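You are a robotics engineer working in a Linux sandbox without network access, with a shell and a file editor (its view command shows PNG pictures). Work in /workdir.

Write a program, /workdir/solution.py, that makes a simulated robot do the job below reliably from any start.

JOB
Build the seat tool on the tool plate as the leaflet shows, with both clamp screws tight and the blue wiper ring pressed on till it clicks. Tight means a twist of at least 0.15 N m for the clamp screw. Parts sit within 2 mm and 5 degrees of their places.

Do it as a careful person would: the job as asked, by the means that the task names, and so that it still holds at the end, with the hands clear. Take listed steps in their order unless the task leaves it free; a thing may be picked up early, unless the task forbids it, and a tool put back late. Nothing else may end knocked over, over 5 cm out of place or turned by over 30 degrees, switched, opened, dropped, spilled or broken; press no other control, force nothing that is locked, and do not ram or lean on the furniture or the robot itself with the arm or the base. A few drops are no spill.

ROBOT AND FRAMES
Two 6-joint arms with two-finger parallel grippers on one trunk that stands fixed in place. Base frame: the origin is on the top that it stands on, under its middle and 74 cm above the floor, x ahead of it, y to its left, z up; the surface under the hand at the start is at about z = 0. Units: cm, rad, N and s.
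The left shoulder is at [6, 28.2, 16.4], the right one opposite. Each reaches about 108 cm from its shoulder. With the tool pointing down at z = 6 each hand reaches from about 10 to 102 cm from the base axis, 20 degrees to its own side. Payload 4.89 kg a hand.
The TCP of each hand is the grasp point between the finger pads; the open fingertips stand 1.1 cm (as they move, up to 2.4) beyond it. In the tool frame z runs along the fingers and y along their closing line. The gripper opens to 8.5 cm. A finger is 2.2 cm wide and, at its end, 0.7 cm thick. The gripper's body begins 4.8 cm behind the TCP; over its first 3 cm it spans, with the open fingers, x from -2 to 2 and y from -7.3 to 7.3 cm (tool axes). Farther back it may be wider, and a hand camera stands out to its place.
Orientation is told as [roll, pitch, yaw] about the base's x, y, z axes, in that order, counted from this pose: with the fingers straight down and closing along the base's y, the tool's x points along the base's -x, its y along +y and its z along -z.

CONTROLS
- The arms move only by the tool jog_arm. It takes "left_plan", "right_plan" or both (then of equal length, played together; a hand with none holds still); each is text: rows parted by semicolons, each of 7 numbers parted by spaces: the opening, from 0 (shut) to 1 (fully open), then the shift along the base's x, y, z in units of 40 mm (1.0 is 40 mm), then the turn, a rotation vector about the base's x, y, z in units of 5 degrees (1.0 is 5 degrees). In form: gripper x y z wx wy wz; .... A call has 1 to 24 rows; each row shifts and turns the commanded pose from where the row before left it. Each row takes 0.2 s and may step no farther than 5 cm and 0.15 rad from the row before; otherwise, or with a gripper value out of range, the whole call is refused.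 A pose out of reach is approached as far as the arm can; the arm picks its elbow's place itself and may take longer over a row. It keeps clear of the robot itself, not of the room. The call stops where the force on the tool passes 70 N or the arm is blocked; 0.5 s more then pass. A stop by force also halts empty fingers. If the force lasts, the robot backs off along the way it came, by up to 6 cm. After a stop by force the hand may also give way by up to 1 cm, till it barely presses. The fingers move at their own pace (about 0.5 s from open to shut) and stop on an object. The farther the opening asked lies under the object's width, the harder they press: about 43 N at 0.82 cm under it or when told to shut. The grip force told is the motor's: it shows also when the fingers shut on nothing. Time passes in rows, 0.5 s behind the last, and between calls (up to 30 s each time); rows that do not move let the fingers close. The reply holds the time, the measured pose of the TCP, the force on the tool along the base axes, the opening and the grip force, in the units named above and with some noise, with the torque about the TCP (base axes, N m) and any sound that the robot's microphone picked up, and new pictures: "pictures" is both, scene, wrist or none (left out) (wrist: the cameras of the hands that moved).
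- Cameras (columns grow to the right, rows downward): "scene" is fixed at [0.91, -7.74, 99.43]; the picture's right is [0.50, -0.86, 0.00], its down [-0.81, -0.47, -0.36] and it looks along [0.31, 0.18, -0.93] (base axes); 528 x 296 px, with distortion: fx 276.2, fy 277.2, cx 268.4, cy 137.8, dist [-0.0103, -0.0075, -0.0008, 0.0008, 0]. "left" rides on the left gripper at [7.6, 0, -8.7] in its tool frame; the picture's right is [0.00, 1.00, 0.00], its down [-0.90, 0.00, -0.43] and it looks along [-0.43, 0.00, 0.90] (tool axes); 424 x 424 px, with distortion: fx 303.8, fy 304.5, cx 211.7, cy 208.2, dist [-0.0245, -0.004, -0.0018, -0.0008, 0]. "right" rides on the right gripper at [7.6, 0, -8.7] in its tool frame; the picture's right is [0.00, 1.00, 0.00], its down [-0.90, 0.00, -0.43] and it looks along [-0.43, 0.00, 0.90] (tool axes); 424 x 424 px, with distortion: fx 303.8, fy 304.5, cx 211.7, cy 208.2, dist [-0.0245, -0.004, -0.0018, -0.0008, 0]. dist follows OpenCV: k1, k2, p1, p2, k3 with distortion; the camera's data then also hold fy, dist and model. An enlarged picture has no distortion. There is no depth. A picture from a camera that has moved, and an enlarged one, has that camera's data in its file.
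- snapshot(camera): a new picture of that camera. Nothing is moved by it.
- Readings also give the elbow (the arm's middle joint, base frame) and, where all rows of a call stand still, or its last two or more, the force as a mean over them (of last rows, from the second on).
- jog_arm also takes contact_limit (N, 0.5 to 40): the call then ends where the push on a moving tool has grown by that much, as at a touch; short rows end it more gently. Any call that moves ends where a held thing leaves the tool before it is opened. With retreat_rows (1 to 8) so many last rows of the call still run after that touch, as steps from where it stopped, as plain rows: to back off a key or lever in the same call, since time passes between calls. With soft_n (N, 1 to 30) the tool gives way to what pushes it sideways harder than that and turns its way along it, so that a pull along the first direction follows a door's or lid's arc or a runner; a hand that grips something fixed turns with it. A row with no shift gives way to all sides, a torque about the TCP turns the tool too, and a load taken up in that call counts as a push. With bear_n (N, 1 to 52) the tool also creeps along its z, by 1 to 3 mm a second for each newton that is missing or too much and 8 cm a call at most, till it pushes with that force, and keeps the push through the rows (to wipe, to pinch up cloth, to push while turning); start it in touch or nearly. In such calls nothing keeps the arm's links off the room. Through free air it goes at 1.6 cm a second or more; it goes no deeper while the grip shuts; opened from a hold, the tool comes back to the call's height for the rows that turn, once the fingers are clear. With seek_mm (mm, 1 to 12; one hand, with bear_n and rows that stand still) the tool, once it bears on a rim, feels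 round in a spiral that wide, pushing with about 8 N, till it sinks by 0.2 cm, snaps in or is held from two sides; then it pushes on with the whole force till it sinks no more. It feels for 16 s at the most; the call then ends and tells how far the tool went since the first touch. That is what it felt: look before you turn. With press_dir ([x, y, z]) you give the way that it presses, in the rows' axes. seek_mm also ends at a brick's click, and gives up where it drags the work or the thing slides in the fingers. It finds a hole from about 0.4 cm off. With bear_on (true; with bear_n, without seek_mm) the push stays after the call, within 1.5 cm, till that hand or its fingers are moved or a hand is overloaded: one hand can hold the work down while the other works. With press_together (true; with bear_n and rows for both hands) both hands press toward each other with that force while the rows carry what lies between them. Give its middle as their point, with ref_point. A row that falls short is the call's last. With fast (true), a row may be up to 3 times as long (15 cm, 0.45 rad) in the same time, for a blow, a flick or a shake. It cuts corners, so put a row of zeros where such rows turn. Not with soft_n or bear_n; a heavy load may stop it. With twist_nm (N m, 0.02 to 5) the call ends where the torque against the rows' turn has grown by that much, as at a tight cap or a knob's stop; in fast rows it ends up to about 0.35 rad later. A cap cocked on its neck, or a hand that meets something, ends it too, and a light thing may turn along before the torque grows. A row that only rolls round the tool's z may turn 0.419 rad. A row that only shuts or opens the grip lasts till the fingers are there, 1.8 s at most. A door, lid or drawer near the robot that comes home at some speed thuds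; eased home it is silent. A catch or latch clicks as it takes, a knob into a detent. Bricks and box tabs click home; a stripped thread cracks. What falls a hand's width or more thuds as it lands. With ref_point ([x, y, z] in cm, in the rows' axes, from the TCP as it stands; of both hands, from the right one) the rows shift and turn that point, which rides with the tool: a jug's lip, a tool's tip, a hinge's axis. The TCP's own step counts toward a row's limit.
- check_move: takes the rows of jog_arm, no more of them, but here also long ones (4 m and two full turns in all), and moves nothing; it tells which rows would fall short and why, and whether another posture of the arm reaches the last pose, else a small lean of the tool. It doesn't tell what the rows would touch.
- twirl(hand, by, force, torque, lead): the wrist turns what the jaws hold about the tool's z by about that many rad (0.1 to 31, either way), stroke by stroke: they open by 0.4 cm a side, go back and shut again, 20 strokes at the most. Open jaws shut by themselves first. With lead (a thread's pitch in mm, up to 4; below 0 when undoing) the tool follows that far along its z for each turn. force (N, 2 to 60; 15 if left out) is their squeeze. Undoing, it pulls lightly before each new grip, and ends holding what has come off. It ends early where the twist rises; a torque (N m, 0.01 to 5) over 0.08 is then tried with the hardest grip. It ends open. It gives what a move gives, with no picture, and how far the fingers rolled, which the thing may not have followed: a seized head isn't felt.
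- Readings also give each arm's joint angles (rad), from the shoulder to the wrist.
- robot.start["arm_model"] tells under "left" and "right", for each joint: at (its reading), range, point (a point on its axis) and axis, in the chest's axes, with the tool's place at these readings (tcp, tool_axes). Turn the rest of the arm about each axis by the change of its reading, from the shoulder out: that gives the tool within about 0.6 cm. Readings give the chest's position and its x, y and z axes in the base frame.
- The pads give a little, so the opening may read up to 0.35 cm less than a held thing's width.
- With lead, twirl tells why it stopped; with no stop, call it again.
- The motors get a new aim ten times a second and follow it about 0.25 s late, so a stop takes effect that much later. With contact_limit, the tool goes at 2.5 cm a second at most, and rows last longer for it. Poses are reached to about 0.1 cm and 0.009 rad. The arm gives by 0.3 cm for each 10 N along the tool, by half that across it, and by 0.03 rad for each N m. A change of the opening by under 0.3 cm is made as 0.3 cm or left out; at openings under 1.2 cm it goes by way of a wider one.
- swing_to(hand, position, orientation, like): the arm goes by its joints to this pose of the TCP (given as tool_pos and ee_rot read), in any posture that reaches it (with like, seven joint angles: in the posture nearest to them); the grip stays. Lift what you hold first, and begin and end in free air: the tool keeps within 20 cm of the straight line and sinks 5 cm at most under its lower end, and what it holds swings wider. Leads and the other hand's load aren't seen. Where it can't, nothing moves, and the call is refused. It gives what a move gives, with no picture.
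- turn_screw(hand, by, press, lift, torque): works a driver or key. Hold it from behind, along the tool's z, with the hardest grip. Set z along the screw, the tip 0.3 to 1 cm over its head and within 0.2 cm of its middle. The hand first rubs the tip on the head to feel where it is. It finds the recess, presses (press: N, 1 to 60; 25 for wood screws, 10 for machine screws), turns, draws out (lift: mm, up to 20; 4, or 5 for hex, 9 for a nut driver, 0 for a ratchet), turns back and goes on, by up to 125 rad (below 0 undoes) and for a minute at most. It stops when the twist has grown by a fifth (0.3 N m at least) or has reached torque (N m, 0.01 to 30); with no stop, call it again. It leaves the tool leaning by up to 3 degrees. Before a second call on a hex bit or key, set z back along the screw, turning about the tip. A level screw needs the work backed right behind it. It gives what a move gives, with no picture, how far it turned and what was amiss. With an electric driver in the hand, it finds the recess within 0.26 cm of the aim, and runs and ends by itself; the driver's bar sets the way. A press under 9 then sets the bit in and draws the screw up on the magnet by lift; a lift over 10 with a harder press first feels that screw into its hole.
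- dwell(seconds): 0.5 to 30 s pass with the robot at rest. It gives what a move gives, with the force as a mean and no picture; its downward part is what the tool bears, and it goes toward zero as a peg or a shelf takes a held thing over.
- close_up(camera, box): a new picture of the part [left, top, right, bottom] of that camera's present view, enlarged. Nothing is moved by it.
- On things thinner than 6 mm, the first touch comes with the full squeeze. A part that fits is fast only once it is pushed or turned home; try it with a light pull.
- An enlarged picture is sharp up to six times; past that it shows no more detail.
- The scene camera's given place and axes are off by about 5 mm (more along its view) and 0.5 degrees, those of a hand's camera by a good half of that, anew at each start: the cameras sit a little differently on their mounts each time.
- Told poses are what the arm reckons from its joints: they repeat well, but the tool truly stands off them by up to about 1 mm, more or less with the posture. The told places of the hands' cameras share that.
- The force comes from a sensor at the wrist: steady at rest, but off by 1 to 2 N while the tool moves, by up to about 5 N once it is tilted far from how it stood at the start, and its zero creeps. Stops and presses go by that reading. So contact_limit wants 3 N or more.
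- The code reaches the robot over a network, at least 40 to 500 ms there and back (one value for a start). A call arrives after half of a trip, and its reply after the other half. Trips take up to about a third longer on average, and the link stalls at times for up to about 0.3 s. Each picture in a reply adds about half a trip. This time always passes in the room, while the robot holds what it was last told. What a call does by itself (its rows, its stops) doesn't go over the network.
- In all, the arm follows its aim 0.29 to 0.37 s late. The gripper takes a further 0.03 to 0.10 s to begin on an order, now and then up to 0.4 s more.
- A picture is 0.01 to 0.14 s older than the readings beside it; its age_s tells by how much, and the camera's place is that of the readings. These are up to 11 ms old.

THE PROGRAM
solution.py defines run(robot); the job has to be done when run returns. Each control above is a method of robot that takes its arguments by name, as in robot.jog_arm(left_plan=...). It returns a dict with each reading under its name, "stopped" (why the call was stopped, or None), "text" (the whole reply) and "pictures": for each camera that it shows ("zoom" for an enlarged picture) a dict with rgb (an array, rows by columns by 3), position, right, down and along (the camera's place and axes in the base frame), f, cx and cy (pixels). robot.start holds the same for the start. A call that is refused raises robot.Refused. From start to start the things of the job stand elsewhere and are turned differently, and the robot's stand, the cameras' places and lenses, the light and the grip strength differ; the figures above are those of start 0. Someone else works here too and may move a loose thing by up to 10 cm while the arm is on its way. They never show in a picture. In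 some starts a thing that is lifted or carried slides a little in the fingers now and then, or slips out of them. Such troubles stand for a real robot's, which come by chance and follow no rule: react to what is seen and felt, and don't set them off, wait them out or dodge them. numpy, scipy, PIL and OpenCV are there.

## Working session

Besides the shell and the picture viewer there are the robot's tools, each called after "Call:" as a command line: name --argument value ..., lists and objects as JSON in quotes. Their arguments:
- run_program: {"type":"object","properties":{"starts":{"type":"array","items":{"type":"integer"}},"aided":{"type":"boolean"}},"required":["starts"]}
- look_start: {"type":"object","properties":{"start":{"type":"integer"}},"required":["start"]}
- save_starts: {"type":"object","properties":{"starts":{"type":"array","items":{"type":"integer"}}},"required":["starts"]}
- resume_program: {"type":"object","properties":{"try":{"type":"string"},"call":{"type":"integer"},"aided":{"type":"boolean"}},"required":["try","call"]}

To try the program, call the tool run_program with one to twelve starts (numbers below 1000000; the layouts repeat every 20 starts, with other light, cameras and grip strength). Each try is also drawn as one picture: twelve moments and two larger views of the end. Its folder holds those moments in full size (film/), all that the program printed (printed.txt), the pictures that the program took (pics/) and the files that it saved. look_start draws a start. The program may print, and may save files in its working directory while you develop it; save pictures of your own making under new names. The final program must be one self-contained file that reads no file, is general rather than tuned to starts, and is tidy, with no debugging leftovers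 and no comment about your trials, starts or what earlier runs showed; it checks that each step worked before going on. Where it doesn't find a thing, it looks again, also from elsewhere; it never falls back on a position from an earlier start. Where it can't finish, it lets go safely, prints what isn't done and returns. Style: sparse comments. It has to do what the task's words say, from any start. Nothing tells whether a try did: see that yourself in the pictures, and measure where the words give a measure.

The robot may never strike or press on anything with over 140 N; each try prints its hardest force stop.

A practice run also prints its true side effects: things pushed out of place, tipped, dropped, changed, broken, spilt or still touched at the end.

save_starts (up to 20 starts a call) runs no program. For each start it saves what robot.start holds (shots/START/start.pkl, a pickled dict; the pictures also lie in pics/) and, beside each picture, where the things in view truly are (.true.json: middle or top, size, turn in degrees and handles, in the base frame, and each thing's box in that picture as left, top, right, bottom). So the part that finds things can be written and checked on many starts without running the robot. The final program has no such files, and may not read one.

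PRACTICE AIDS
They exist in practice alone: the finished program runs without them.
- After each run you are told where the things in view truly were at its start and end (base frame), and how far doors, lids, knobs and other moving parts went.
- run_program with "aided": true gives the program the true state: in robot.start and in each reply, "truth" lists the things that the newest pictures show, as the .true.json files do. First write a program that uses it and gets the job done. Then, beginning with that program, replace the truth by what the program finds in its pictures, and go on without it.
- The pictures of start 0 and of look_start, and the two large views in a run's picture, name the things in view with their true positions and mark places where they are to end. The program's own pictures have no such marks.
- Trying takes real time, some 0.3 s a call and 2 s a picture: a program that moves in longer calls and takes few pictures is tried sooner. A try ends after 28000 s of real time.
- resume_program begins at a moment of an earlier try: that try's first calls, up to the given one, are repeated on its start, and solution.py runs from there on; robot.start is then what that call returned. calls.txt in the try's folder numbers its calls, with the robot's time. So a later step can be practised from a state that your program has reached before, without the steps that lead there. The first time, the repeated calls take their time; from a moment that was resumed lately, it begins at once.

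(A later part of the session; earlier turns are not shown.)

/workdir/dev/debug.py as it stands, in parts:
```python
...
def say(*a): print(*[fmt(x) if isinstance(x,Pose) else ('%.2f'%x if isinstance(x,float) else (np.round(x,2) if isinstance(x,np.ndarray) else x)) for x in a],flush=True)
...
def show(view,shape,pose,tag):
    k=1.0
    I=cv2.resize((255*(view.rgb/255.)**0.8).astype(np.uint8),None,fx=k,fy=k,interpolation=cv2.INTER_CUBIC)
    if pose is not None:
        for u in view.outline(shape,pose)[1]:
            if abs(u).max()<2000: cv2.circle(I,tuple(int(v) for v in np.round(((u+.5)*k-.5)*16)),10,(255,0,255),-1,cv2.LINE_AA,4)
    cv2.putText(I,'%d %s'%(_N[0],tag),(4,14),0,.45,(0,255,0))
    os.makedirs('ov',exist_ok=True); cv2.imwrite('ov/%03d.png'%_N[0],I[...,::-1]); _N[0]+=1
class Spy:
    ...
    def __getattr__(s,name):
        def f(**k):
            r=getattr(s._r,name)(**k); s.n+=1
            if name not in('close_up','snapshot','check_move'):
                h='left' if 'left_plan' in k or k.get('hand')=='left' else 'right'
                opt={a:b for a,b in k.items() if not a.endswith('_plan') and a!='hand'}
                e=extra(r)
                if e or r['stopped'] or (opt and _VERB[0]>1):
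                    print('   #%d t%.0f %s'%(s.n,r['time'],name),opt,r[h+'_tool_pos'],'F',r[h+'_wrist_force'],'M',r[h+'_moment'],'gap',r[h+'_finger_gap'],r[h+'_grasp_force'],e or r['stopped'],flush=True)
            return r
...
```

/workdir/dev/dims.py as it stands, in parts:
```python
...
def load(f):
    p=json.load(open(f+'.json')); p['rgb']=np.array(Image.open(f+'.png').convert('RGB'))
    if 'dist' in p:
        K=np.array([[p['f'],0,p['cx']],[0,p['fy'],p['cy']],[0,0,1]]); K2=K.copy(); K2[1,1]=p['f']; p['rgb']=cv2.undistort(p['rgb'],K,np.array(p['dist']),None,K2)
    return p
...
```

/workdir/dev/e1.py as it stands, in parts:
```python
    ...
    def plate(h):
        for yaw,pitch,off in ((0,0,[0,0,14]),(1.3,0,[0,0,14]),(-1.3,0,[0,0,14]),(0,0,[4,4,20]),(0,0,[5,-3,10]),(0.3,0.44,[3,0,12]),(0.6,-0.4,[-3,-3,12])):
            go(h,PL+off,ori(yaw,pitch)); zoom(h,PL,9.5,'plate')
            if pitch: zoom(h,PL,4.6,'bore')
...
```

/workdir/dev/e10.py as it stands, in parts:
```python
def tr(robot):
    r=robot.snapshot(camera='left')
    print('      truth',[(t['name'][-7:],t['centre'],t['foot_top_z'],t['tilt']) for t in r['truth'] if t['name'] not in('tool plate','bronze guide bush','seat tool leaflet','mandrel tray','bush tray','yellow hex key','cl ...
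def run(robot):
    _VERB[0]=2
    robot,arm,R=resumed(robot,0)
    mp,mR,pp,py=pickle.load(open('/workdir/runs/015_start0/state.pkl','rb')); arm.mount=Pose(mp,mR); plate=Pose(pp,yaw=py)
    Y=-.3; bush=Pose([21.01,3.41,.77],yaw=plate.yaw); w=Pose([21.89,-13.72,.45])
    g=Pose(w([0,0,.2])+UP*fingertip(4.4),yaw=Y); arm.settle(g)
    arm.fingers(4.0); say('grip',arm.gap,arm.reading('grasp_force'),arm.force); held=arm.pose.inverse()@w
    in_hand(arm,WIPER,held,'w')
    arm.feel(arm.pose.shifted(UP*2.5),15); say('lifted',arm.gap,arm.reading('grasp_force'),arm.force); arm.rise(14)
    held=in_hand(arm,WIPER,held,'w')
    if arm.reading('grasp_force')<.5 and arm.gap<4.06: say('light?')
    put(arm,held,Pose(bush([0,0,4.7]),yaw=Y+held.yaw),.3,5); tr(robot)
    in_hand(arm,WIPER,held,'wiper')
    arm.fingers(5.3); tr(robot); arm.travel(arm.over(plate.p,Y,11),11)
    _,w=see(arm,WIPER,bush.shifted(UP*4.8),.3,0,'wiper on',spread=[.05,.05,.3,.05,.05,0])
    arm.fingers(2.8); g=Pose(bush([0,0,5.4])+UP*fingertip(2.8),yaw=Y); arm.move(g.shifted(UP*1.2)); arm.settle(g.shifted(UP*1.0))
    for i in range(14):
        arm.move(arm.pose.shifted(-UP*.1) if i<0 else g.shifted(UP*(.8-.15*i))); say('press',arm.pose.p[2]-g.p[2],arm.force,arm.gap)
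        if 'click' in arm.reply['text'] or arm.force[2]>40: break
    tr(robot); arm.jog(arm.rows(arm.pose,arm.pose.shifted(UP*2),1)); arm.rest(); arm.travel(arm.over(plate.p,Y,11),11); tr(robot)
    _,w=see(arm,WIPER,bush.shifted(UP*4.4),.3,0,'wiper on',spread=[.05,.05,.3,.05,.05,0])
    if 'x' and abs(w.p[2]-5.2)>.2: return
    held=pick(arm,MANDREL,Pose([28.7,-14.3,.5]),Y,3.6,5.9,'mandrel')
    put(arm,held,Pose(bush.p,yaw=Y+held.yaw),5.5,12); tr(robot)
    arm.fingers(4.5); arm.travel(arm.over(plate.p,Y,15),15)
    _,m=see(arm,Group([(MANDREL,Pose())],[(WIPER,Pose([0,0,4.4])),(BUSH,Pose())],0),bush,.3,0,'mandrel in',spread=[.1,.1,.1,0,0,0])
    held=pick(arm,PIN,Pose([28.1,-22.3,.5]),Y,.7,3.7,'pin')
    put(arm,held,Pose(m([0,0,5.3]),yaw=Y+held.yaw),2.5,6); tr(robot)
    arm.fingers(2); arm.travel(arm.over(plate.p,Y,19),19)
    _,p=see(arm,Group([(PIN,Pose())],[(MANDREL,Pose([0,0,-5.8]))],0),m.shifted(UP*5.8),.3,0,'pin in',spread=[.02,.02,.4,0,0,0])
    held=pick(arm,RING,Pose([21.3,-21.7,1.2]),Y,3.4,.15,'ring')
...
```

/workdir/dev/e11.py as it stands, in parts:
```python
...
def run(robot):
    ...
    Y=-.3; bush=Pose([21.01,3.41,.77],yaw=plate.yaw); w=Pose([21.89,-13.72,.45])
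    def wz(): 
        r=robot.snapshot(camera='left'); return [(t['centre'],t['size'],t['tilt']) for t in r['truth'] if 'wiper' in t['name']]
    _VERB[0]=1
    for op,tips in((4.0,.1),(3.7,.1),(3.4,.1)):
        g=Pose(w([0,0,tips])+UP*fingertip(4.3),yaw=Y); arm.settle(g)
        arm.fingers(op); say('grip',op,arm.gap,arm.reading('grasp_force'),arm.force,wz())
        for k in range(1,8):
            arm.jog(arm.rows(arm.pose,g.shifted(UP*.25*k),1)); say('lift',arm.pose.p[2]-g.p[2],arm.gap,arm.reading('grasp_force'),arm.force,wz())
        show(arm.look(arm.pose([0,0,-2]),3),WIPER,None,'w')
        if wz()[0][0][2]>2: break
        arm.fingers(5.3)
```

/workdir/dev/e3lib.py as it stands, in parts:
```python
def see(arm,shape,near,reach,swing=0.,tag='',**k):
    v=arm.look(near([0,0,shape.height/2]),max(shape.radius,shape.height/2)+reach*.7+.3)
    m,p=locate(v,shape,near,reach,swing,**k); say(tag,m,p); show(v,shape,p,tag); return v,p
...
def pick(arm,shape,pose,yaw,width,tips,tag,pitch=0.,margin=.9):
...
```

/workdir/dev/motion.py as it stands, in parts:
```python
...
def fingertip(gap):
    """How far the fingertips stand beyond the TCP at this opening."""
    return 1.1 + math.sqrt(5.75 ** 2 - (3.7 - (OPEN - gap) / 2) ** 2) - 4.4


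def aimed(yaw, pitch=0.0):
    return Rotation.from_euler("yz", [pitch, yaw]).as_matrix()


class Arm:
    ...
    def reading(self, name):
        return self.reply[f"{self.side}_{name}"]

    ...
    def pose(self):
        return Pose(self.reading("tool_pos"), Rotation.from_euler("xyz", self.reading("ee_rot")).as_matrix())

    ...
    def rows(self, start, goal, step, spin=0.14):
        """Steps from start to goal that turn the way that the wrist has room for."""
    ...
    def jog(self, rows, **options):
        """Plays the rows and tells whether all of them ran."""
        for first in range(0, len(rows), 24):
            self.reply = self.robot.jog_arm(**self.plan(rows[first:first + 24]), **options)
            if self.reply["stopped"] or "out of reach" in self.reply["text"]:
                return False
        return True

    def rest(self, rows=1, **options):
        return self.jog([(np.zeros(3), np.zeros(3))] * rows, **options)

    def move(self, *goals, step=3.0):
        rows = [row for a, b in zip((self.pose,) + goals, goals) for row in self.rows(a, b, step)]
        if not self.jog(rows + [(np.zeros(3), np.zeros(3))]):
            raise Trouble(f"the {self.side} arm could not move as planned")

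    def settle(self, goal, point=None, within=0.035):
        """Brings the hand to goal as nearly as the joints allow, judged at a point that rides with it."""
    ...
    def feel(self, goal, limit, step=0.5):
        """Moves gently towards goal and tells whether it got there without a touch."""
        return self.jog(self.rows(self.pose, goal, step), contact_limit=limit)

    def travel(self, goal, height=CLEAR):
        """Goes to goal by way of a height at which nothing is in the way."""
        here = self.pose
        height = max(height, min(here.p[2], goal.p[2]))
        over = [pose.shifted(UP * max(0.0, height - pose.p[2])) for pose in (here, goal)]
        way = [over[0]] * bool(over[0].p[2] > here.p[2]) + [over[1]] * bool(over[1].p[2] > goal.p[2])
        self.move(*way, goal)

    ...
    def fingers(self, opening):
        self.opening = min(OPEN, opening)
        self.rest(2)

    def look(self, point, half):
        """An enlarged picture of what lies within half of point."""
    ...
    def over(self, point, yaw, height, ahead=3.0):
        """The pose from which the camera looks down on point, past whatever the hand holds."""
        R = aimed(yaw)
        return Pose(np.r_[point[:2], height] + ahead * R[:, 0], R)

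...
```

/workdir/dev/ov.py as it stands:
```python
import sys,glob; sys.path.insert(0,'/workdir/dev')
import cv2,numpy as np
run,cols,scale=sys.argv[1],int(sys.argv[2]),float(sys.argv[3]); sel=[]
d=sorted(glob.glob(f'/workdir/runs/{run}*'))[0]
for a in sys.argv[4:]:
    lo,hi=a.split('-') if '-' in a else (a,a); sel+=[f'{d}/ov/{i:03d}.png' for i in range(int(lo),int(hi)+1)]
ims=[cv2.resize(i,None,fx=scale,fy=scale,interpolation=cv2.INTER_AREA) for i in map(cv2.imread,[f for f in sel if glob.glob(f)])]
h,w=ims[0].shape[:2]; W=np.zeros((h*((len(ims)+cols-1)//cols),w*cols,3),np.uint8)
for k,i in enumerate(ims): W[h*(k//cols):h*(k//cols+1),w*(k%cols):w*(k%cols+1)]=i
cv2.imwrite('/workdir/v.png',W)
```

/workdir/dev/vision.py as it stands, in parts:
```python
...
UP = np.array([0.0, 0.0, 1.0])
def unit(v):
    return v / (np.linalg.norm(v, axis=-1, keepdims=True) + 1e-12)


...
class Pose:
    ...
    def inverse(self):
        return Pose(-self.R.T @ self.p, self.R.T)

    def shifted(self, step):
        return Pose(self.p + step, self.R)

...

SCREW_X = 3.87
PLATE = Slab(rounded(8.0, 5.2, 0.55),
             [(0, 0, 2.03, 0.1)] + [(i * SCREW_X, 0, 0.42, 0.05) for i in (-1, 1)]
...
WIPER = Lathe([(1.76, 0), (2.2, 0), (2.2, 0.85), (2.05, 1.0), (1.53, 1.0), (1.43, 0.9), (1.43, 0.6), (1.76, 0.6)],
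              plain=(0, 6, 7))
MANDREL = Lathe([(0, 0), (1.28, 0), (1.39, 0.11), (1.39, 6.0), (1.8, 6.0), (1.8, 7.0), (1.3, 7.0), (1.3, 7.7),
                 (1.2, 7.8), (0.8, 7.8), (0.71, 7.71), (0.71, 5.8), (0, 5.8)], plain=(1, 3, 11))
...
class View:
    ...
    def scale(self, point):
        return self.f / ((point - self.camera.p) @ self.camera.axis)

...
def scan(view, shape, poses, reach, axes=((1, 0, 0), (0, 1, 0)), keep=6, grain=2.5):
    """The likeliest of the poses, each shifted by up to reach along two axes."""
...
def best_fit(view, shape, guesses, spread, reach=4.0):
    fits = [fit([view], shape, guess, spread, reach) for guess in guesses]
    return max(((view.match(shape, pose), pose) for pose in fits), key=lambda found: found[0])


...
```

Call:
resume_program --try "015_start0" --call 264 --aided true

```text
start 0: the program ran to its end; ended at 468 s after 67 calls; force stops 0; side effects: bush wiper is still touched; picture: runs/018_start0/film.png
truly, at the start (base frame, cm): tool plate middle [21.0, 3.4, 1.4], turned 64.0 degrees; bronze guide bush middle [28.1, 20.6, 3.0], turned -89.0 degrees; oval clamp middle [21.0, 28.5, 1.8], turned -89.0 degrees; seat mandrel middle [28.7, -14.3, 4.4], turned -95.0 degrees; brass setting ring middle [21.3, -21.7, 1.6], turned -95.0 degrees; blue wiper ring middle [22.0, -13.8, 1.0], turned -95.0 degrees; seat tool leaflet middle [49.6, -5.7, 13.3], turned -95.0 degrees; yellow hex key middle [28.4, 30.2, 6.2], turned -89.0 degrees
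truly, at the end (base frame, cm): tool plate middle [21.0, 3.4, 1.4], turned 64.0 degrees; bronze guide bush middle [21.0, 3.4, 3.3], turned -92.0 degrees; oval clamp middle [21.0, 3.4, 3.8], turned -118.0 degrees; seat mandrel middle [28.7, -14.3, 4.4], turned -95.0 degrees; pilot pin middle [28.1, -22.3, 3.6], turned -95.0 degrees; brass setting ring middle [21.3, -21.7, 1.6], turned -95.0 degrees; blue wiper ring middle [22.0, -13.7, 2.5], turned -92.0 degrees; mandrel tray middle [25.0, -18.0, 1.0], turned -95.0 degrees; seat tool leaflet middle [49.6, -5.7, 13.3], turned -95.0 degrees; bush tray middle [24.4, 25.8, 2.4], turned -89.0 degrees
   #1 t427 dwell {'seconds': 0.5} [16.96, -16.94, 66.09] F [0.1, 0.4, -0.4] M [-0.05, 0.01, -0.01] gap 8.53 0.0 None
grip 4.00 4.28 9.90 [0.5 0.7 2. ] [([22.0, -13.7, 1.0], [4.4, 4.4, 1.0], 0)]
lift 0.20 4.28 9.70 [ 0.7  0.5 -0.1] [([22.0, -13.7, 1.2], [4.4, 4.4, 1.0], 1)]
lift 0.51 4.28 9.60 [ 0.2  0.9 -0.6] [([21.9, -13.8, 1.5], [4.4, 4.4, 1.0], 0)]
lift 0.73 4.24 5.40 [ 0.7 -0.3 -0.5] [([21.9, -13.7, 1.5], [4.4, 4.4, 1.0], 1)]
lift 1.03 4.28 10.60 [ 0.4  0.5 -0.6] [([22.0, -13.8, 1.5], [4.4, 4.4, 1.0], 2)]
   #14 t436 jog_arm {} [21.92, -13.75, 4.0] F [0.0, 0.3, -0.4] M [-0.04, 0.0, -0.01] gap 3.79 0.1 stopped in row 1 (left hand): the held thing left the tool; the commanded pose is now the measured one
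lift 1.23 3.79 0.10 [ 0.   0.3 -0.4] [([22.0, -13.8, 1.0], [4.4, 4.4, 1.0], 0)]
lift 1.55 4.05 0.00 [ 0.3  0.2 -0.2] [([22.0, -13.8, 1.0], [4.4, 4.4, 1.0], 0)]
lift 1.72 4.05 0.00 [ 0.5  1.  -0.4] [([22.0, -13.8, 1.0], [4.4, 4.4, 1.0], 0)]
grip 3.70 4.28 24.80 [0.1 1.1 2.4] [([22.0, -13.7, 1.0], [4.4, 4.4, 1.0], 0)]
lift 0.15 4.28 25.00 [0.4 0.6 0.1] [([22.0, -13.7, 1.1], [4.4, 4.4, 1.0], 0)]
lift 0.59 4.16 19.90 [-0.1 -0.1 -0.6] [([22.0, -13.8, 1.5], [4.4, 4.4, 1.0], 1)]
lift 0.68 4.00 11.10 [ 0.5  0.2 -0.2] [([21.9, -13.8, 1.5], [4.4, 4.4, 1.0], 1)]
   #34 t448 jog_arm {} [21.94, -13.75, 3.76] F [0.7, -0.8, 0.0] M [-0.15, 0.06, 0.01] gap 3.64 1.1 stopped in row 1 (left hand): the held thing left the tool; the commanded pose is now the measured one
lift 0.99 3.64 1.10 [ 0.7 -0.8  0. ] [([22.0, -13.7, 1.6], [4.4, 4.4, 1.0], 1)]
lift 1.23 3.68 1.20 [ 0.   0.1 -0.3] [([22.0, -13.7, 1.6], [4.4, 4.4, 1.0], 1)]
lift 1.54 3.60 0.10 [ 0.9  0.4 -1.4] [([22.0, -13.7, 1.0], [4.4, 4.4, 1.0], 0)]
lift 1.76 3.60 0.00 [ 0.8  0.7 -0.4] [([22.0, -13.7, 1.0], [4.4, 4.4, 1.0], 0)]
grip 3.40 4.24 42.20 [ 0.9 -0.3 -0.2] [([22.0, -13.7, 1.0], [4.4, 4.4, 1.0], 0)]
lift 0.23 4.24 42.00 [0.7 0.1 0. ] [([22.0, -13.7, 1.3], [4.4, 4.4, 1.0], 0)]
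lift 0.49 4.24 42.00 [ 1.1  0.5 -0.4] [([21.9, -13.8, 1.5], [4.4, 4.4, 1.0], 1)]
lift 0.78 3.23 1.30 [ 0.7 -1.4 -1.4] [([22.0, -13.7, 1.7], [4.4, 4.4, 1.0], 2)]
lift 0.99 3.23 1.60 [ 0.5  0.1 -0.8] [([22.0, -13.7, 1.7], [4.4, 4.4, 1.0], 3)]
lift 1.22 3.23 1.70 [ 0.4  0.4 -0.6] [([22.0, -13.7, 1.9], [4.4, 4.4, 1.0], 3)]
lift 1.50 3.23 1.40 [ 0.8  0.6 -0.3] [([21.9, -13.8, 2.2], [4.4, 4.4, 1.0], 3)]
lift 1.80 3.23 1.60 [ 0.5  0.7 -0.6] [([22.0, -13.7, 2.5], [4.4, 4.4, 1.0], 3)]
```

```bash
cd /workdir
python - <<'EOF'
v=open('/workdir/dev/vision.py').read()
v=v.replace('''SCREW_X = 3.87
''','''class Stretched(Shape):
    def __init__(self, shape, scale):
        self.shape, self.scale = shape, np.array(scale, float)
        self.radius, self.height = shape.radius * self.scale[:2].max(), shape.height

    def fills(self, points):
        return self.shape.fills(points / self.scale)

    def curves(self, eye):
        points, tangents = self.shape.curves(eye / self.scale)
        return points * self.scale, unit(tangents * self.scale)


SCREW_X = 3.87
''')
open('/workdir/dev/vision.py','w').write(v)
s=open('/workdir/dev/e10.py').read()
i=s.index('    g=Pose(w([0,0,.2])'); j=s.index("    arm.fingers(2.8)")
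s=s[:i]+'''    robot.start; g=Pose(w([0,0,.1])+UP*fingertip(4.3),yaw=Y); arm.settle(g)
    arm.fingers(3.2); held=Pose(arm.pose.inverse()(w.p)); say('grip',arm.gap,arm.reading('grasp_force'),held)
    for _ in range(3):
        if arm.jog(arm.rows(arm.pose,g.shifted(UP*10),2.5)): break
    arm.rest(); say('up',arm.gap,arm.reading('grasp_force')); tr(robot); say(arm.pose)
    arm.travel(arm.over(plate.p,Y,11,6),11); tr(robot); say(arm.pose)
    hand=arm.pose; v=arm.look(hand(held([0,0,.3])),3.5); res=[]
    for sy in (arm.gap/4.4,arm.gap/4.28,arm.gap/4.15):
      for sx in (1,1.05,1.1,1.15,1.2):
        sh=Stretched(WIPER,[sx,sy,1]); m,p=best_fit(v,sh,scan(v,sh,[hand@held],.6,axes=hand.R.T[[0,2]]),[.3,.1,.3,.06,.06,.1]); say(sx,sy,m,hand.inverse()@p); res.append((m,sh,p))
    m,sh,p=max(res,key=lambda r:r[0]); show(v,sh,p,'sq'); held=hand.inverse()@p
    g=Pose(bush([0,0,5.0])-aimed(Y)@held.p,yaw=Y)
    arm.travel(g.shifted(UP*1),9); arm.settle(g.shifted(UP*.3)); arm.feel(g.shifted(-UP*.1),3,.1); say(arm.pose.p-g.p,arm.force); tr(robot)
    for op in (3.7,4.2,4.8):
        arm.fingers(op); say(arm.gap,arm.reading('grasp_force')); tr(robot); show(arm.look(bush([0,0,5.5]),3.5),WIPER,None,'rel')
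    arm.travel(arm.over(plate.p,Y,11),11)
    _,w=see(arm,WIPER,bush.shifted(UP*4.8),.3,0,'wiper on',spread=[.05,.05,.3,.05,.05,0])
'''+s[j:s.index("    held=pick(arm,MANDREL")]
s=s.replace("if t['name'] not in(","if 'wiper' in t['name'] and t['name'] not in(")
open('/workdir/dev/e12.py','w').write(s)
EOF
cat dev/vision.py dev/motion.py dev/debug.py dev/e3lib.py dev/e12.py > solution.py
```

```text
(no output)
```

Call:
resume_program --try "015_start0" --call 264 --aided true

```text
start 0: the program crashed; ended at 470 s after 46 calls; force stops 0; side effects: guide bush is still touched; picture: runs/019_start0/film.png
truly, at the start (base frame, cm): tool plate middle [21.0, 3.4, 1.4], turned 64.0 degrees; bronze guide bush middle [28.1, 20.6, 3.0], turned -89.0 degrees; oval clamp middle [21.0, 28.5, 1.8], turned -89.0 degrees; seat mandrel middle [28.7, -14.3, 4.4], turned -95.0 degrees; brass setting ring middle [21.3, -21.7, 1.6], turned -95.0 degrees; blue wiper ring middle [22.0, -13.8, 1.0], turned -95.0 degrees; seat tool leaflet middle [49.6, -5.7, 13.3], turned -95.0 degrees; yellow hex key middle [28.4, 30.2, 6.2], turned -89.0 degrees
truly, at the end (base frame, cm): tool plate middle [21.0, 3.4, 1.4], turned 64.0 degrees; bronze guide bush middle [21.0, 3.4, 3.3], turned -92.0 degrees; oval clamp middle [21.0, 3.4, 3.8], turned -118.0 degrees; seat mandrel middle [28.7, -14.3, 4.4], turned -95.0 degrees; pilot pin middle [28.1, -22.3, 3.6], turned -95.0 degrees; brass setting ring middle [21.3, -21.7, 1.6], turned -95.0 degrees; clamp screw middle [22.7, 6.9, 3.6], turned -45.0 degrees; clamp screw middle [19.3, -0.1, 3.6], turned -82.0 degrees; blue wiper ring middle [21.9, -13.8, 1.0], turned -84.0 degrees; mandrel tray middle [25.0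, -18.0, 1.0], turned -95.0 degrees; bush tray middle [24.4, 25.8, 2.4], turned -89.0 degrees; yellow hex key middle [28.4, 30.2, 6.2], turned -89.0 degrees; seat tool leaflet middle [49.6, -5.7, 13.3], turned -95.0 degrees
0.5]
1.15 0.75 0.14 [0.61 0.01 -1.99 yaw -0.4 tilt 0.7]
1.20 0.75 0.14 [0.44 0.02 -1.94 yaw 0.5 tilt 1.0]
1 0.78 0.15 [-0.66 0.01 -1.87 yaw -2.1 tilt 0.5]
1.05 0.78 0.16 [-0.62 0.00 -1.73 yaw -2.2 tilt 0.2]
1.10 0.78 0.16 [-0.59 0.00 -1.77 yaw -1.8 tilt 0.8]
1.15 0.78 0.15 [0.27 0.00 -2.73 yaw -0.3 tilt 0.8]
1.20 0.78 0.12 [0.33 0.00 -2.68 yaw -0.2 tilt 0.9]
1 0.80 0.17 [-0.45 0.01 -1.71 yaw -1.8 tilt 0.6]
1.05 0.80 0.18 [-0.41 0.01 -1.84 yaw -2.3 tilt 0.5]
1.10 0.80 0.17 [-0.37 0.00 -2.02 yaw -2.2 tilt 0.3]
1.15 0.80 0.16 [-0.35 0.02 -2.14 yaw -0.7 tilt 0.2]
1.20 0.80 0.13 [0.41 0.01 -2.99 yaw 0.5 tilt 0.7]
   #14 t441 jog_arm {'contact_limit': 3} [21.45, 3.27, 8.07] F [-0.2, 2.4, 7.8] M [0.02, 0.12, 0.02] gap 3.08 9.3 stopped in row 3 (left hand): the force on the tool changed by as much as was asked; the commanded pose now lies on the row's line, as far along as the tool got
[ 0.05 -0.01  0.46] [-0.2  2.4  7.8]
      truth [('er ring', [21.9, -13.8, 1.0], [0.5, 1.5], 0)]
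3.72 0.10
      truth [('er ring', [21.9, -13.8, 1.0], [0.5, 1.5], 0)]
4.24 0.10
      truth [('er ring', [21.9, -13.8, 1.0], [0.5, 1.5], 0)]
4.84 0.00
      truth [('er ring', [21.9, -13.8, 1.0], [0.5, 1.5], 0)]
wiper on 0.41 [20.70 3.47 5.65 yaw 64.1 tilt 0.4]
press 0.86 [0.4 0.6 0.4] 2.84
press 0.63 [0.1 0.2 0.3] 2.84
press 0.53 [0.6 0.2 0. ] 2.84
press 0.32 [ 0.9  0.4 -0.2] 2.84
press 0.25 [-0.1  0.8 -0.2] 2.84
press 0.03 [0.6 0.  0.2] 2.84
press -0.08 [-0.1 -0.1 -0.6] 2.84
press -0.27 [0.6 0.5 0. ] 2.84
press -0.39 [ 0.6  0.8 -0.1] 2.84
press -0.41 [0.5 0.3 3.4] 2.84
press -0.42 [ 0.2 -0.3 10.6] 2.84
press -0.45 [ 1.4  5.8 23.4] 2.84
   #46 t470 jog_arm {} [21.02, 3.35, 8.15] F [-0.6, 1.0, 5.4] M [-0.07, 0.07, -0.03] gap 2.84 0.1 stopped in row 1 (left hand): the held thing left the tool; the commanded pose is now the measured one
Traceback (most recent call last):
  File "solution.py", line 671, in run
    arm.move(arm.pose.shifted(-UP*.1) if i<0 else g.shifted(UP*(.8-.15*i))); say('press',arm.pose.p[2]-g.p[2],arm.force,arm.gap)
    ~~~~~~~~^^^^^^^^^^^^^^^^^^^^^^^^^^^^^^^^^^^^^^^^^^^^^^^^^^^^^^^^^^^^^^^
  File "solution.py", line 495, in move
    raise Trouble(f"the {self.side} arm could not move as planned")
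<run_path>.Trouble: the left arm could not move as planned
```

```bash
cd /workdir; cut -c1-200 runs/019_start0/printed.txt | head -14; python dev/ov.py 019 6 0.7 0-5
```

```text
   #1 t427 dwell {'seconds': 0.5} [16.96, -16.94, 66.09] F [0.2, 0.7, -0.4] M [-0.08, 0.02, 0.0] gap 8.53 0.0 None
grip 4.28 41.60 [-0.02 -0.01 -2.35 yaw 0.0 tilt 0.0]
   #5 t432 jog_arm {} [21.81, -13.73, 12.51] F [0.5, 0.2, -0.3] M [-0.03, 0.07, 0.0] gap 3.32 0.2 stopped in row 4 (left hand): the held thing left the tool; the commanded pose is now the measured one
   #6 t432 jog_arm {} [21.9, -13.64, 12.75] F [0.4, 0.7, -0.6] M [-0.11, 0.06, -0.02] gap 3.32 0.0 heard: thud
up 3.32 0.10
      truth [('er ring', [21.9, -13.8, 1.0], [0.5, 1.5], 0)]
[21.91 -13.64 12.74 yaw -17.4 tilt 0.1]
      truth [('er ring', [21.9, -13.8, 1.0], [0.5, 1.5], 0)]
[26.66 1.51 11.04 yaw -17.0 tilt 0.2]
1 0.75 0.14 [-0.20 -0.01 -2.57 yaw 0.9 tilt 1.6]
1.05 0.75 0.14 [-0.10 0.02 -2.20 yaw -0.5 tilt 1.0]
1.10 0.75 0.15 [0.02 0.01 -2.39 yaw -0.1 tilt 0.5]
1.15 0.75 0.14 [0.61 0.01 -1.99 yaw -0.4 tilt 0.7]
1.20 0.75 0.14 [0.44 0.02 -1.94 yaw 0.5 tilt 1.0]
```

```bash
cd /workdir; python - <<'EOF'
s=open('/workdir/dev/e10.py').read()
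i=s.index('    g=Pose(w([0,0,.2])')
s=s[:i]+'''    def wz(): 
        r=robot.snapshot(camera='left'); t=[t for t in r['truth'] if 'wiper' in t['name']][0]; return np.array(t['centre']),t['tilt']
    def force(goal,step):
        for _ in range(4):
            if arm.jog(arm.rows(arm.pose,goal,step)): break
    _VERB[0]=0; print=lambda *a,**k:None
    for op,st in ((3.4,.1),(3.0,.1),(2.6,.1),(0,.1),(3.4,.1),(3.0,.1),(2.6,.1),(0,.1),(3.0,.25),(2.6,.25),(0,.25)):
        c,t=wz()
        if c[2]>1.1: say('not home',c,t); break
        g=Pose(np.r_[(c[:2]+w.p[:2])/2,.55]+UP*fingertip(4.3),yaw=Y); arm.settle(g)
        arm.fingers(op); force(g.shifted(UP*1.3),st); arm.rest(2); c,t=wz(); say('==',op,st,'low',arm.gap,arm.reading('grasp_force'),c-arm.pose.p,t)
        force(g.shifted(UP*3),.5); force(g.shifted([5,5,10]),3);  force(g.shifted(UP*3),3); c,t=wz(); say('   high',arm.gap,arm.reading('grasp_force'),c-arm.pose.p,t)
        show(arm.look(arm.pose([0,0,-2]),3.5),WIPER,None,'w %s'%op)
        if c[2]>2: force(arm.pose.shifted(np.r_[w.p[:2],2.05]-c),.3)
        arm.fingers(5.3)
'''
open('/workdir/dev/e11.py','w').write(s)
d=open('/workdir/dev/debug.py').read()
d=d.replace("if e or r['stopped'] or (opt and _VERB[0]>1):","if _VERB[0] and (e or r['stopped'] or (opt and _VERB[0]>1)) or 'heard' in e:").replace("e or r['stopped'],flush=True)","(e or r['stopped'] or '').replace('the force on the tool changed by as much as was asked','touch').split('; the commanded')[0],flush=True)")
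open('/workdir/dev/debug.py','w').write(d)
EOF
cat dev/vision.py dev/motion.py dev/debug.py dev/e3lib.py dev/e11.py > solution.py
```

```text
(no output)
```

Call:
resume_program --try "015_start0" --call 264 --aided true

```text
start 0: the program ran to its end; ended at 447 s after 20 calls; force stops 0; side effects: none; picture: runs/020_start0/film.png
truly, at the start (base frame, cm): tool plate middle [21.0, 3.4, 1.4], turned 64.0 degrees; bronze guide bush middle [28.1, 20.6, 3.0], turned -89.0 degrees; oval clamp middle [21.0, 28.5, 1.8], turned -89.0 degrees; seat mandrel middle [28.7, -14.3, 4.4], turned -95.0 degrees; brass setting ring middle [21.3, -21.7, 1.6], turned -95.0 degrees; blue wiper ring middle [22.0, -13.8, 1.0], turned -95.0 degrees; seat tool leaflet middle [49.6, -5.7, 13.3], turned -95.0 degrees; yellow hex key middle [28.4, 30.2, 6.2], turned -89.0 degrees
truly, at the end (base frame, cm): tool plate middle [21.0, 3.4, 1.4], turned 64.0 degrees; bronze guide bush middle [21.0, 3.4, 3.3], turned -92.0 degrees; oval clamp middle [21.0, 3.4, 3.8], turned -118.0 degrees; seat mandrel middle [28.7, -14.3, 4.4], turned -95.0 degrees; pilot pin middle [28.1, -22.3, 3.6], turned -95.0 degrees; brass setting ring middle [21.3, -21.7, 1.6], turned -95.0 degrees; blue wiper ring middle [21.9, -13.7, 1.3], turned -92.0 degrees; mandrel tray middle [25.0, -18.0, 1.0], turned -95.0 degrees; seat tool leaflet middle [49.6, -5.7, 13.3], turned -95.0 degrees; bush tray middle [24.4, 25.8, 2.4], turned -89.0 degrees
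   #1 t427 dwell {'seconds': 0.5} [16.96, -16.94, 66.09] F [-0.1, 0.6, -0.5] M [-0.07, -0.02, 0.0] gap 8.53 0.0 
== 3.40 0.10 low 3.23 1.50 [-0.04  0.   -2.01] 0
   high 3.23 1.30 [-0.02  0.   -1.94] 0
not home [ 21.9 -13.7   1.3] 7
```

```bash
cd /workdir; python dev/ov.py 020 6 0.6 0-11
```

```text
(no output)
```

```bash
cd /workdir; python - <<'EOF'
s=open('/workdir/dev/e11.py').read()
s=s.replace("        if c[2]>1.1: say('not home',c,t); break\n","""        for k in range(3):
            if c[2]<1.1: break
            q=Pose([w.p[0],w.p[1],1.5+fingertip(3.2)],yaw=Y+(0,-.7,.4)[k]); force(q.shifted(UP*1.5),1); arm.fingers(3.2); force(q.shifted(UP*.1),.2); force(q.shifted(UP*1.5),1); arm.fingers(5.3); c,t=wz(); say('reseat',c,t)
        if c[2]>1.1: say('not home',c,t); break
""").replace("((3.4,.1),(3.0,.1),(2.6,.1),(0,.1),(3.4,.1)","((3.0,.1),(2.6,.1),(0,.1),(3.4,.1)").replace("np.r_[w.p[:2],2.05]","np.r_[w.p[:2]+[.04,-.04],1.95]")
open('/workdir/dev/e11.py','w').write(s)
EOF
cat dev/vision.py dev/motion.py dev/debug.py dev/e3lib.py dev/e11.py > solution.py
```

```text
(no output)
```

Call:
resume_program --try "015_start0" --call 264 --aided true

```text
start 0: the program ran to its end; ended at 513 s after 71 calls; force stops 0; side effects: none; picture: runs/021_start0/film.png
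truly, at the start (base frame, cm): tool plate middle [21.0, 3.4, 1.4], turned 64.0 degrees; bronze guide bush middle [28.1, 20.6, 3.0], turned -89.0 degrees; oval clamp middle [21.0, 28.5, 1.8], turned -89.0 degrees; seat mandrel middle [28.7, -14.3, 4.4], turned -95.0 degrees; brass setting ring middle [21.3, -21.7, 1.6], turned -95.0 degrees; blue wiper ring middle [22.0, -13.8, 1.0], turned -95.0 degrees; seat tool leaflet middle [49.6, -5.7, 13.3], turned -95.0 degrees; yellow hex key middle [28.4, 30.2, 6.2], turned -89.0 degrees
truly, at the end (base frame, cm): tool plate middle [21.0, 3.4, 1.4], turned 64.0 degrees; bronze guide bush middle [21.0, 3.4, 3.3], turned -92.0 degrees; oval clamp middle [21.0, 3.4, 3.8], turned -118.0 degrees; seat mandrel middle [25.5, -11.5, 6.5], turned -104.0 degrees; pilot pin middle [24.5, -19.3, 4.4], turned -100.0 degrees; brass setting ring middle [18.1, -17.5, 2.5], turned -112.0 degrees; blue wiper ring middle [20.3, -14.3, 2.5], turned -111.0 degrees; mandrel tray middle [21.7, -14.4, 2.4], turned -98.0 degrees; seat tool leaflet middle [49.6, -5.7, 13.3], turned -95.0 degrees; bush tray middle [24.4, 25.8, 2.4], turned -89.0 degrees
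   #1 t427 dwell {'seconds': 0.5} [16.96, -16.94, 66.09] F [0.1, 0.4, -0.4] M [-0.05, 0.01, -0.01] gap 8.53 0.0 
== 3.00 0.10 low 3.08 2.00 [-0.04  0.   -1.97] 0
   high 3.08 1.70 [-0.04 -0.01 -1.92] 0
== 2.60 0.10 low 2.65 4.70 [ 0.04  0.05 -1.94] 0
   high 2.65 4.80 [ 0.05  0.03 -1.88] 0
== 0 0.10 low 3.00 43.60 [-0.02  0.02 -2.05] 1
   high 2.04 43.20 [-0.09 -0.01 -2.26] 30
reseat [ 21.4 -13.    2.6] 10
reseat [ 22.2 -14.    3.1] 11
reseat [ 20.3 -14.3   2.5] 9
not home [ 20.3 -14.3   2.5] 9
```

```bash
cd /workdir; python dev/ov.py 021 5 0.7 0-9
```

```text
(no output)
```

```bash
cd /workdir
python - <<'EOF'
s=open('/workdir/dev/e12.py').read()
s=s.replace("""    for _ in range(3):
        if arm.jog(arm.rows(arm.pose,g.shifted(UP*10),2.5)): break
""","""    for goal,st in((1.3,.1),(3,.5),(10,2.5)):
      for _ in range(3):
        if arm.jog(arm.rows(arm.pose,g.shifted(UP*goal),st)): break
""").replace("arm.fingers(3.2)","arm.fingers(3.1)")
s=s.replace("arm.move(arm.pose.shifted(-UP*.1) if i<0 else g.shifted(UP*(.8-.15*i)))","arm.jog(arm.rows(arm.pose,g.shifted(UP*(.8-.15*i)),1)+[(np.zeros(3),np.zeros(3))])")
s=s.replace("res.append((m,sh,p))","res.append((m,sh,p,sx,sy))").replace("; say(sx,sy,m,hand.inverse()@p)","").replace("m,sh,p=max(res,key=lambda r:r[0]);","[say(r[3],r[4],r[0],hand.inverse()@r[2]) for r in sorted(res,key=lambda r:-r[0])[:5]]; m,sh,p,_,_=max(res,key=lambda r:r[0]);")
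s=s.replace("for sx in (1,1.05,1.1,1.15,1.2)","for sx in (.95,1,1.05,1.1,1.15)")
open('/workdir/dev/e12.py','w').write(s)
EOF
cat dev/vision.py dev/motion.py dev/debug.py dev/e3lib.py dev/e12.py > solution.py
```

```text
(no output)
```

Call:
resume_program --try "015_start0" --call 264 --aided true

```text
start 0: the program ran to its end; ended at 475 s after 51 calls; force stops 0; side effects: none; picture: runs/022_start0/film.png
truly, at the start (base frame, cm): tool plate middle [21.0, 3.4, 1.4], turned 64.0 degrees; bronze guide bush middle [28.1, 20.6, 3.0], turned -89.0 degrees; oval clamp middle [21.0, 28.5, 1.8], turned -89.0 degrees; seat mandrel middle [28.7, -14.3, 4.4], turned -95.0 degrees; brass setting ring middle [21.3, -21.7, 1.6], turned -95.0 degrees; blue wiper ring middle [22.0, -13.8, 1.0], turned -95.0 degrees; seat tool leaflet middle [49.6, -5.7, 13.3], turned -95.0 degrees; yellow hex key middle [28.4, 30.2, 6.2], turned -89.0 degrees
truly, at the end (base frame, cm): tool plate middle [21.0, 3.4, 1.4], turned 64.0 degrees; bronze guide bush middle [21.1, 3.4, 3.3], turned -92.0 degrees; oval clamp middle [21.0, 3.4, 3.8], turned -118.0 degrees; seat mandrel middle [28.7, -14.3, 4.4], turned -95.0 degrees; pilot pin middle [28.1, -22.3, 3.6], turned -95.0 degrees; brass setting ring middle [21.3, -21.7, 1.6], turned -95.0 degrees; clamp screw middle [22.7, 6.9, 3.6], turned -45.0 degrees; clamp screw middle [19.3, -0.1, 3.6], turned -82.0 degrees; blue wiper ring middle [21.1, 3.4, 5.7], turned -92.0 degrees; mandrel tray middle [25.0, -18.0, 1.0], turned -95.0 degrees; bush tray middle [24.4, 25.8, 2.4], turned -89.0 degrees; seat tool leaflet middle [49.6, -5.7, 13.3], turned -95.0 degrees; yellow hex key middle [28.4, 30.2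, 6.2], turned -89.0 degrees
   #1 t427 dwell {'seconds': 0.5} [16.96, -16.94, 66.09] F [0.1, 0.4, -0.4] M [-0.05, 0.01, -0.01] gap 8.53 0.0 
grip 4.28 43.10 [-0.02 -0.01 -2.35 yaw 0.0 tilt 0.0]
   #5 t432 jog_arm {} [21.92, -13.74, 3.72] F [0.5, 0.7, -0.9] M [-0.11, 0.07, -0.01] gap 3.21 1.9 stopped in row 10 (left hand): the held thing left the tool
up 3.21 2.30
      truth [('er ring', [21.9, -13.7, 10.8], [10.2, 11.5], 3)]
[21.89 -13.70 12.78 yaw -17.4 tilt 0.3]
      truth [('er ring', [26.8, 1.6, 9.0], [8.4, 9.7], 3)]
[26.76 1.61 10.96 yaw -16.9 tilt 0.1]
1 0.75 0.85 [-0.02 0.01 -2.52 yaw -0.5 tilt 2.6]
0.95 0.73 0.85 [-0.25 0.01 -2.19 yaw -0.7 tilt 3.1]
1.05 0.77 0.84 [0.23 0.01 -2.87 yaw -0.4 tilt 2.8]
1 0.73 0.82 [-0.23 0.01 -2.26 yaw -0.4 tilt 3.0]
1 0.77 0.79 [0.20 0.01 -2.79 yaw -0.8 tilt 3.2]
   #20 t450 jog_arm {'contact_limit': 3} [21.01, 3.4, 8.28] F [0.6, 0.1, 0.4] M [-0.08, 0.1, 0.0] gap 3.21 2.2 
[-0.02  0.   -0.01] [0.6 0.1 0.4]
      truth [('er ring', [21.0, 3.4, 6.4], [5.8, 6.9], 2)]
3.77 1.10
      truth [('er ring', [21.0, 3.4, 6.3], [5.7, 6.8], 1)]
4.20 0.10
      truth [('er ring', [21.0, 3.4, 5.8], [5.3, 6.3], 0)]
4.80 0.00
      truth [('er ring', [21.0, 3.4, 5.8], [5.3, 6.3], 0)]
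wiper on 0.91 [20.97 3.43 5.27 yaw 64.1 tilt 0.1]
press 0.84 [0.7 0.1 0.3] 2.80
press 0.61 [ 0.6  0.4 -0.8] 2.80
press 0.53 [ 0.9 -0.3 -0.7] 2.80
press 0.32 [ 0.5  0.1 -0.2] 2.80
press 0.22 [0.8 0.5 0. ] 2.80
press 0.14 [1.2 0.  2.7] 2.80
press 0.11 [-1.4  0.4  8.3] 2.80
press 0.09 [-4.5  2.9 19.5] 2.84
   #44 t470 jog_arm {} [20.98, 3.4, 8.56] F [-6.9, 4.0, 28.3] M [0.04, 0.2, 0.01] gap 2.88 2.9 heard: snap
press 0.00 [-6.9  4.  28.3] 2.88
press -0.01 [-8.6  5.2 43.6] 2.95
      truth [('er ring', [21.1, 3.4, 5.7], [5.2, 6.2], 0)]
   #47 t472 jog_arm {} [21.01, 3.51, 8.9] F [0.5, 0.4, -0.4] M [-0.05, 0.08, -0.02] gap 2.84 0.2 stopped in row 2 (left hand): the held thing left the tool
      truth [('er ring', [21.1, 3.4, 5.7], [5.2, 6.2], 0)]
wiper on 0.89 [20.98 3.42 5.14 yaw 64.1 tilt 0.1]
```

```bash
cd /workdir; python dev/ov.py 022 6 0.7 0-5
```

```text
(no output)
```

View /workdir/v.png

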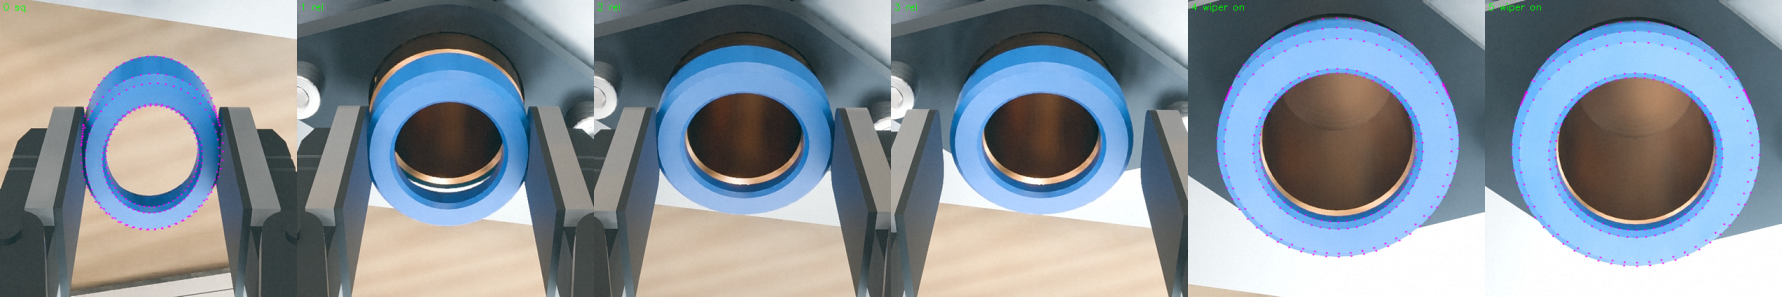

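```bash
cd /workdir
python - <<'EOF'
import json,glob,numpy as np,pickle
for s in range(20):
    T={}
    for f in glob.glob(f'/workdir/shots/{s}/pics/*.true.json'):
        d=json.load(open(f)); d=d if isinstance(d,list) else d.get('things',d)
        for t in d: T[t['name']]=t
    if s==0: print(T['seat tool leaflet'])
    L=T.get('seat tool leaflet'); 
    if not L: print(s,'no leaflet'); continue
    a=np.radians(L['yaw']); R=np.array([[np.cos(a),-np.sin(a)],[np.sin(a),np.cos(a)]])
    def dist(p): 
        q=(np.array(p[:2])-L['centre'][:2])@R; return np.linalg.norm(np.maximum(abs(q)-np.array(L['size'][:2])/2,0))
    print(s,L['centre'],L['yaw'],{k[:9]:(v['centre'][:2],v['yaw'],round(dist(v['centre']),1)) for k,v in T.items() if k in('tool plate','bush tray','mandrel tray')})
EOF
```

```text
{'name': 'seat tool leaflet', 'centre': [49.6, -5.7, 13.3], 'size': [42.0, 19.3, 26.5], 'yaw': -95.0, 'tilt': 0, 'foot_top_z': [0.0, 26.5], 'box': [-11, -15, 114, 190]}
0 [49.6, -5.7, 13.3] -95.0 {'tool plat': ([21.0, 3.4], 64.0, np.float64(19.6))}
1 [51.8, -5.8, 13.3] -78.0 {'tool plat': ([17.5, 8.2], 169.0, np.float64(21.0)), 'mandrel t': ([25.4, -15.1], -78.0, np.float64(18.1))}
2 [58.6, -4.1, 13.3] -78.0 {'tool plat': ([29.6, -3.7], -10.0, np.float64(18.6)), 'bush tray': ([29.8, 16.0], -88.0, np.float64(15.1))}
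3 [51.6, 15.5, 13.3] -92.0 {'tool plat': ([22.2, 3.0], -31.0, np.float64(19.3)), 'bush tray': ([24.5, 30.4], -88.0, np.float64(18.0)), 'mandrel t': ([25.5, -17.8], -82.0, np.float64(20.2))}
4 [51.9, -0.2, 13.3] -95.0 {'tool plat': ([25.4, -8.4], -169.0, np.float64(16.0)), 'bush tray': ([25.0, 16.0], -90.0, np.float64(18.6))}
5 [58.0, -10.6, 13.3] -88.0 {'tool plat': ([31.4, 1.1], 88.0, np.float64(16.5)), 'mandrel t': ([29.6, -22.1], -111.0, np.float64(19.1)), 'bush tray': ([30.0, 21.0], -90.0, np.float64(20.7))}
6 [54.0, 6.5, 13.3] -100.0 {'tool plat': ([27.2, 3.1], -34.0, np.float64(16.2)), 'mandrel t': ([30.3, -18.0], -90.0, np.float64(11.9)), 'bush tray': ([28.9, 29.8], -83.0, np.float64(19.1))}
7 [57.8, -13.8, 13.3] -89.0 {'tool plat': ([31.7, -9.2], -11.0, np.float64(16.4)), 'bush tray': ([30.0, 11.0], -90.0, np.float64(18.2)), 'mandrel t': ([29.7, -30.7], -84.0, np.float64(18.7))}
8 [56.1, 2.9, 13.3] -78.0 {'tool plat': ([28.1, -7.0], -121.0, np.float64(19.8)), 'bush tray': ([28.9, 14.4], -91.0, np.float64(14.6)), 'mandrel t': ([31.4, -28.0], -89.0, np.float64(21.3))}
9 [50.6, -12.6, 13.3] -90.0 {'tool plat': ([31.9, -11.0], 77.0, np.float64(9.1)), 'mandrel t': ([24.5, -32.5], -96.0, np.float64(16.5))}
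10 [48.7, -8.8, 13.3] -85.0 {'tool plat': ([26.2, 0.1], 44.0, np.float64(12.0)), 'bush tray': ([24.3, 21.4], -88.0, np.float64(16.4)), 'mandrel t': ([26.6, -20.8], -93.0, np.float64(13.4))}
11 [58.5, -1.0, 13.3] -97.0 {'tool plat': ([26.0, 3.9], -7.0, np.float64(23.2)), 'bush tray': ([32.1, 30.9], -120.0, np.float64(21.8)), 'mandrel t': ([29.6, -15.0], -101.0, np.float64(17.3))}
12 [54.2, -3.1, 13.3] -80.0 {'tool plat': ([27.8, -6.1], 77.0, np.float64(16.9)), 'bush tray': ([29.5, 16.4], -86.0, np.float64(11.6))}
13 [58.8, 6.8, 13.3] -99.0 {'tool plat': ([31.2, -4.0], 164.0, np.float64(15.9)), 'bush tray': ([31.1, 20.7], -104.0, np.float64(19.9)), 'mandrel t': ([30.0, -23.0], -90.0, np.float64(19.2))}
14 [56.7, -4.2, 13.3] -92.0 {'tool plat': ([33.9, -10.5], 177.0, np.float64(12.9)), 'mandrel t': ([30.7, -31.0], -80.0, np.float64(16.8)), 'bush tray': ([30.0, 11.0], -90.0, np.float64(17.6))}
15 [49.2, -0.5, 13.3] -95.0 {'tool plat': ([23.7, 0.7], 148.0, np.float64(15.9)), 'mandrel t': ([19.4, -21.8], -92.0, np.float64(18.4)), 'bush tray': ([20.0, 21.0], -90.0, np.float64(21.3))}
16 [51.5, 10.3, 13.3] -86.0 {'tool plat': ([27.6, 4.5], -49.0, np.float64(14.6)), 'bush tray': ([26.5, 29.2], -109.0, np.float64(14.0)), 'mandrel t': ([25.4, -16.4], -93.0, np.float64(18.6))}
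17 [56.9, 1.9, 13.3] -103.0 {'tool plat': ([31.4, -4.1], -169.0, np.float64(13.8)), 'bush tray': ([30.9, 21.0], -110.0, np.float64(20.0)), 'mandrel t': ([30.9, -22.3], -90.0, np.float64(13.3))}
18 [54.0, 1.7, 13.3] -82.0 {'tool plat': ([29.3, 6.8], 32.0, np.float64(14.1)), 'mandrel t': ([25.0, -13.0], -91.0, np.float64(21.1))}
19 [59.0, 12.1, 13.3] -96.0 {'tool plat': ([31.9, 10.6], -18.0, np.float64(17.1)), 'mandrel t': ([29.8, -11.1], -100.0, np.float64(17.7)), 'bush tray': ([30.0, 31.0], -90.0, np.float64(21.2))}
```

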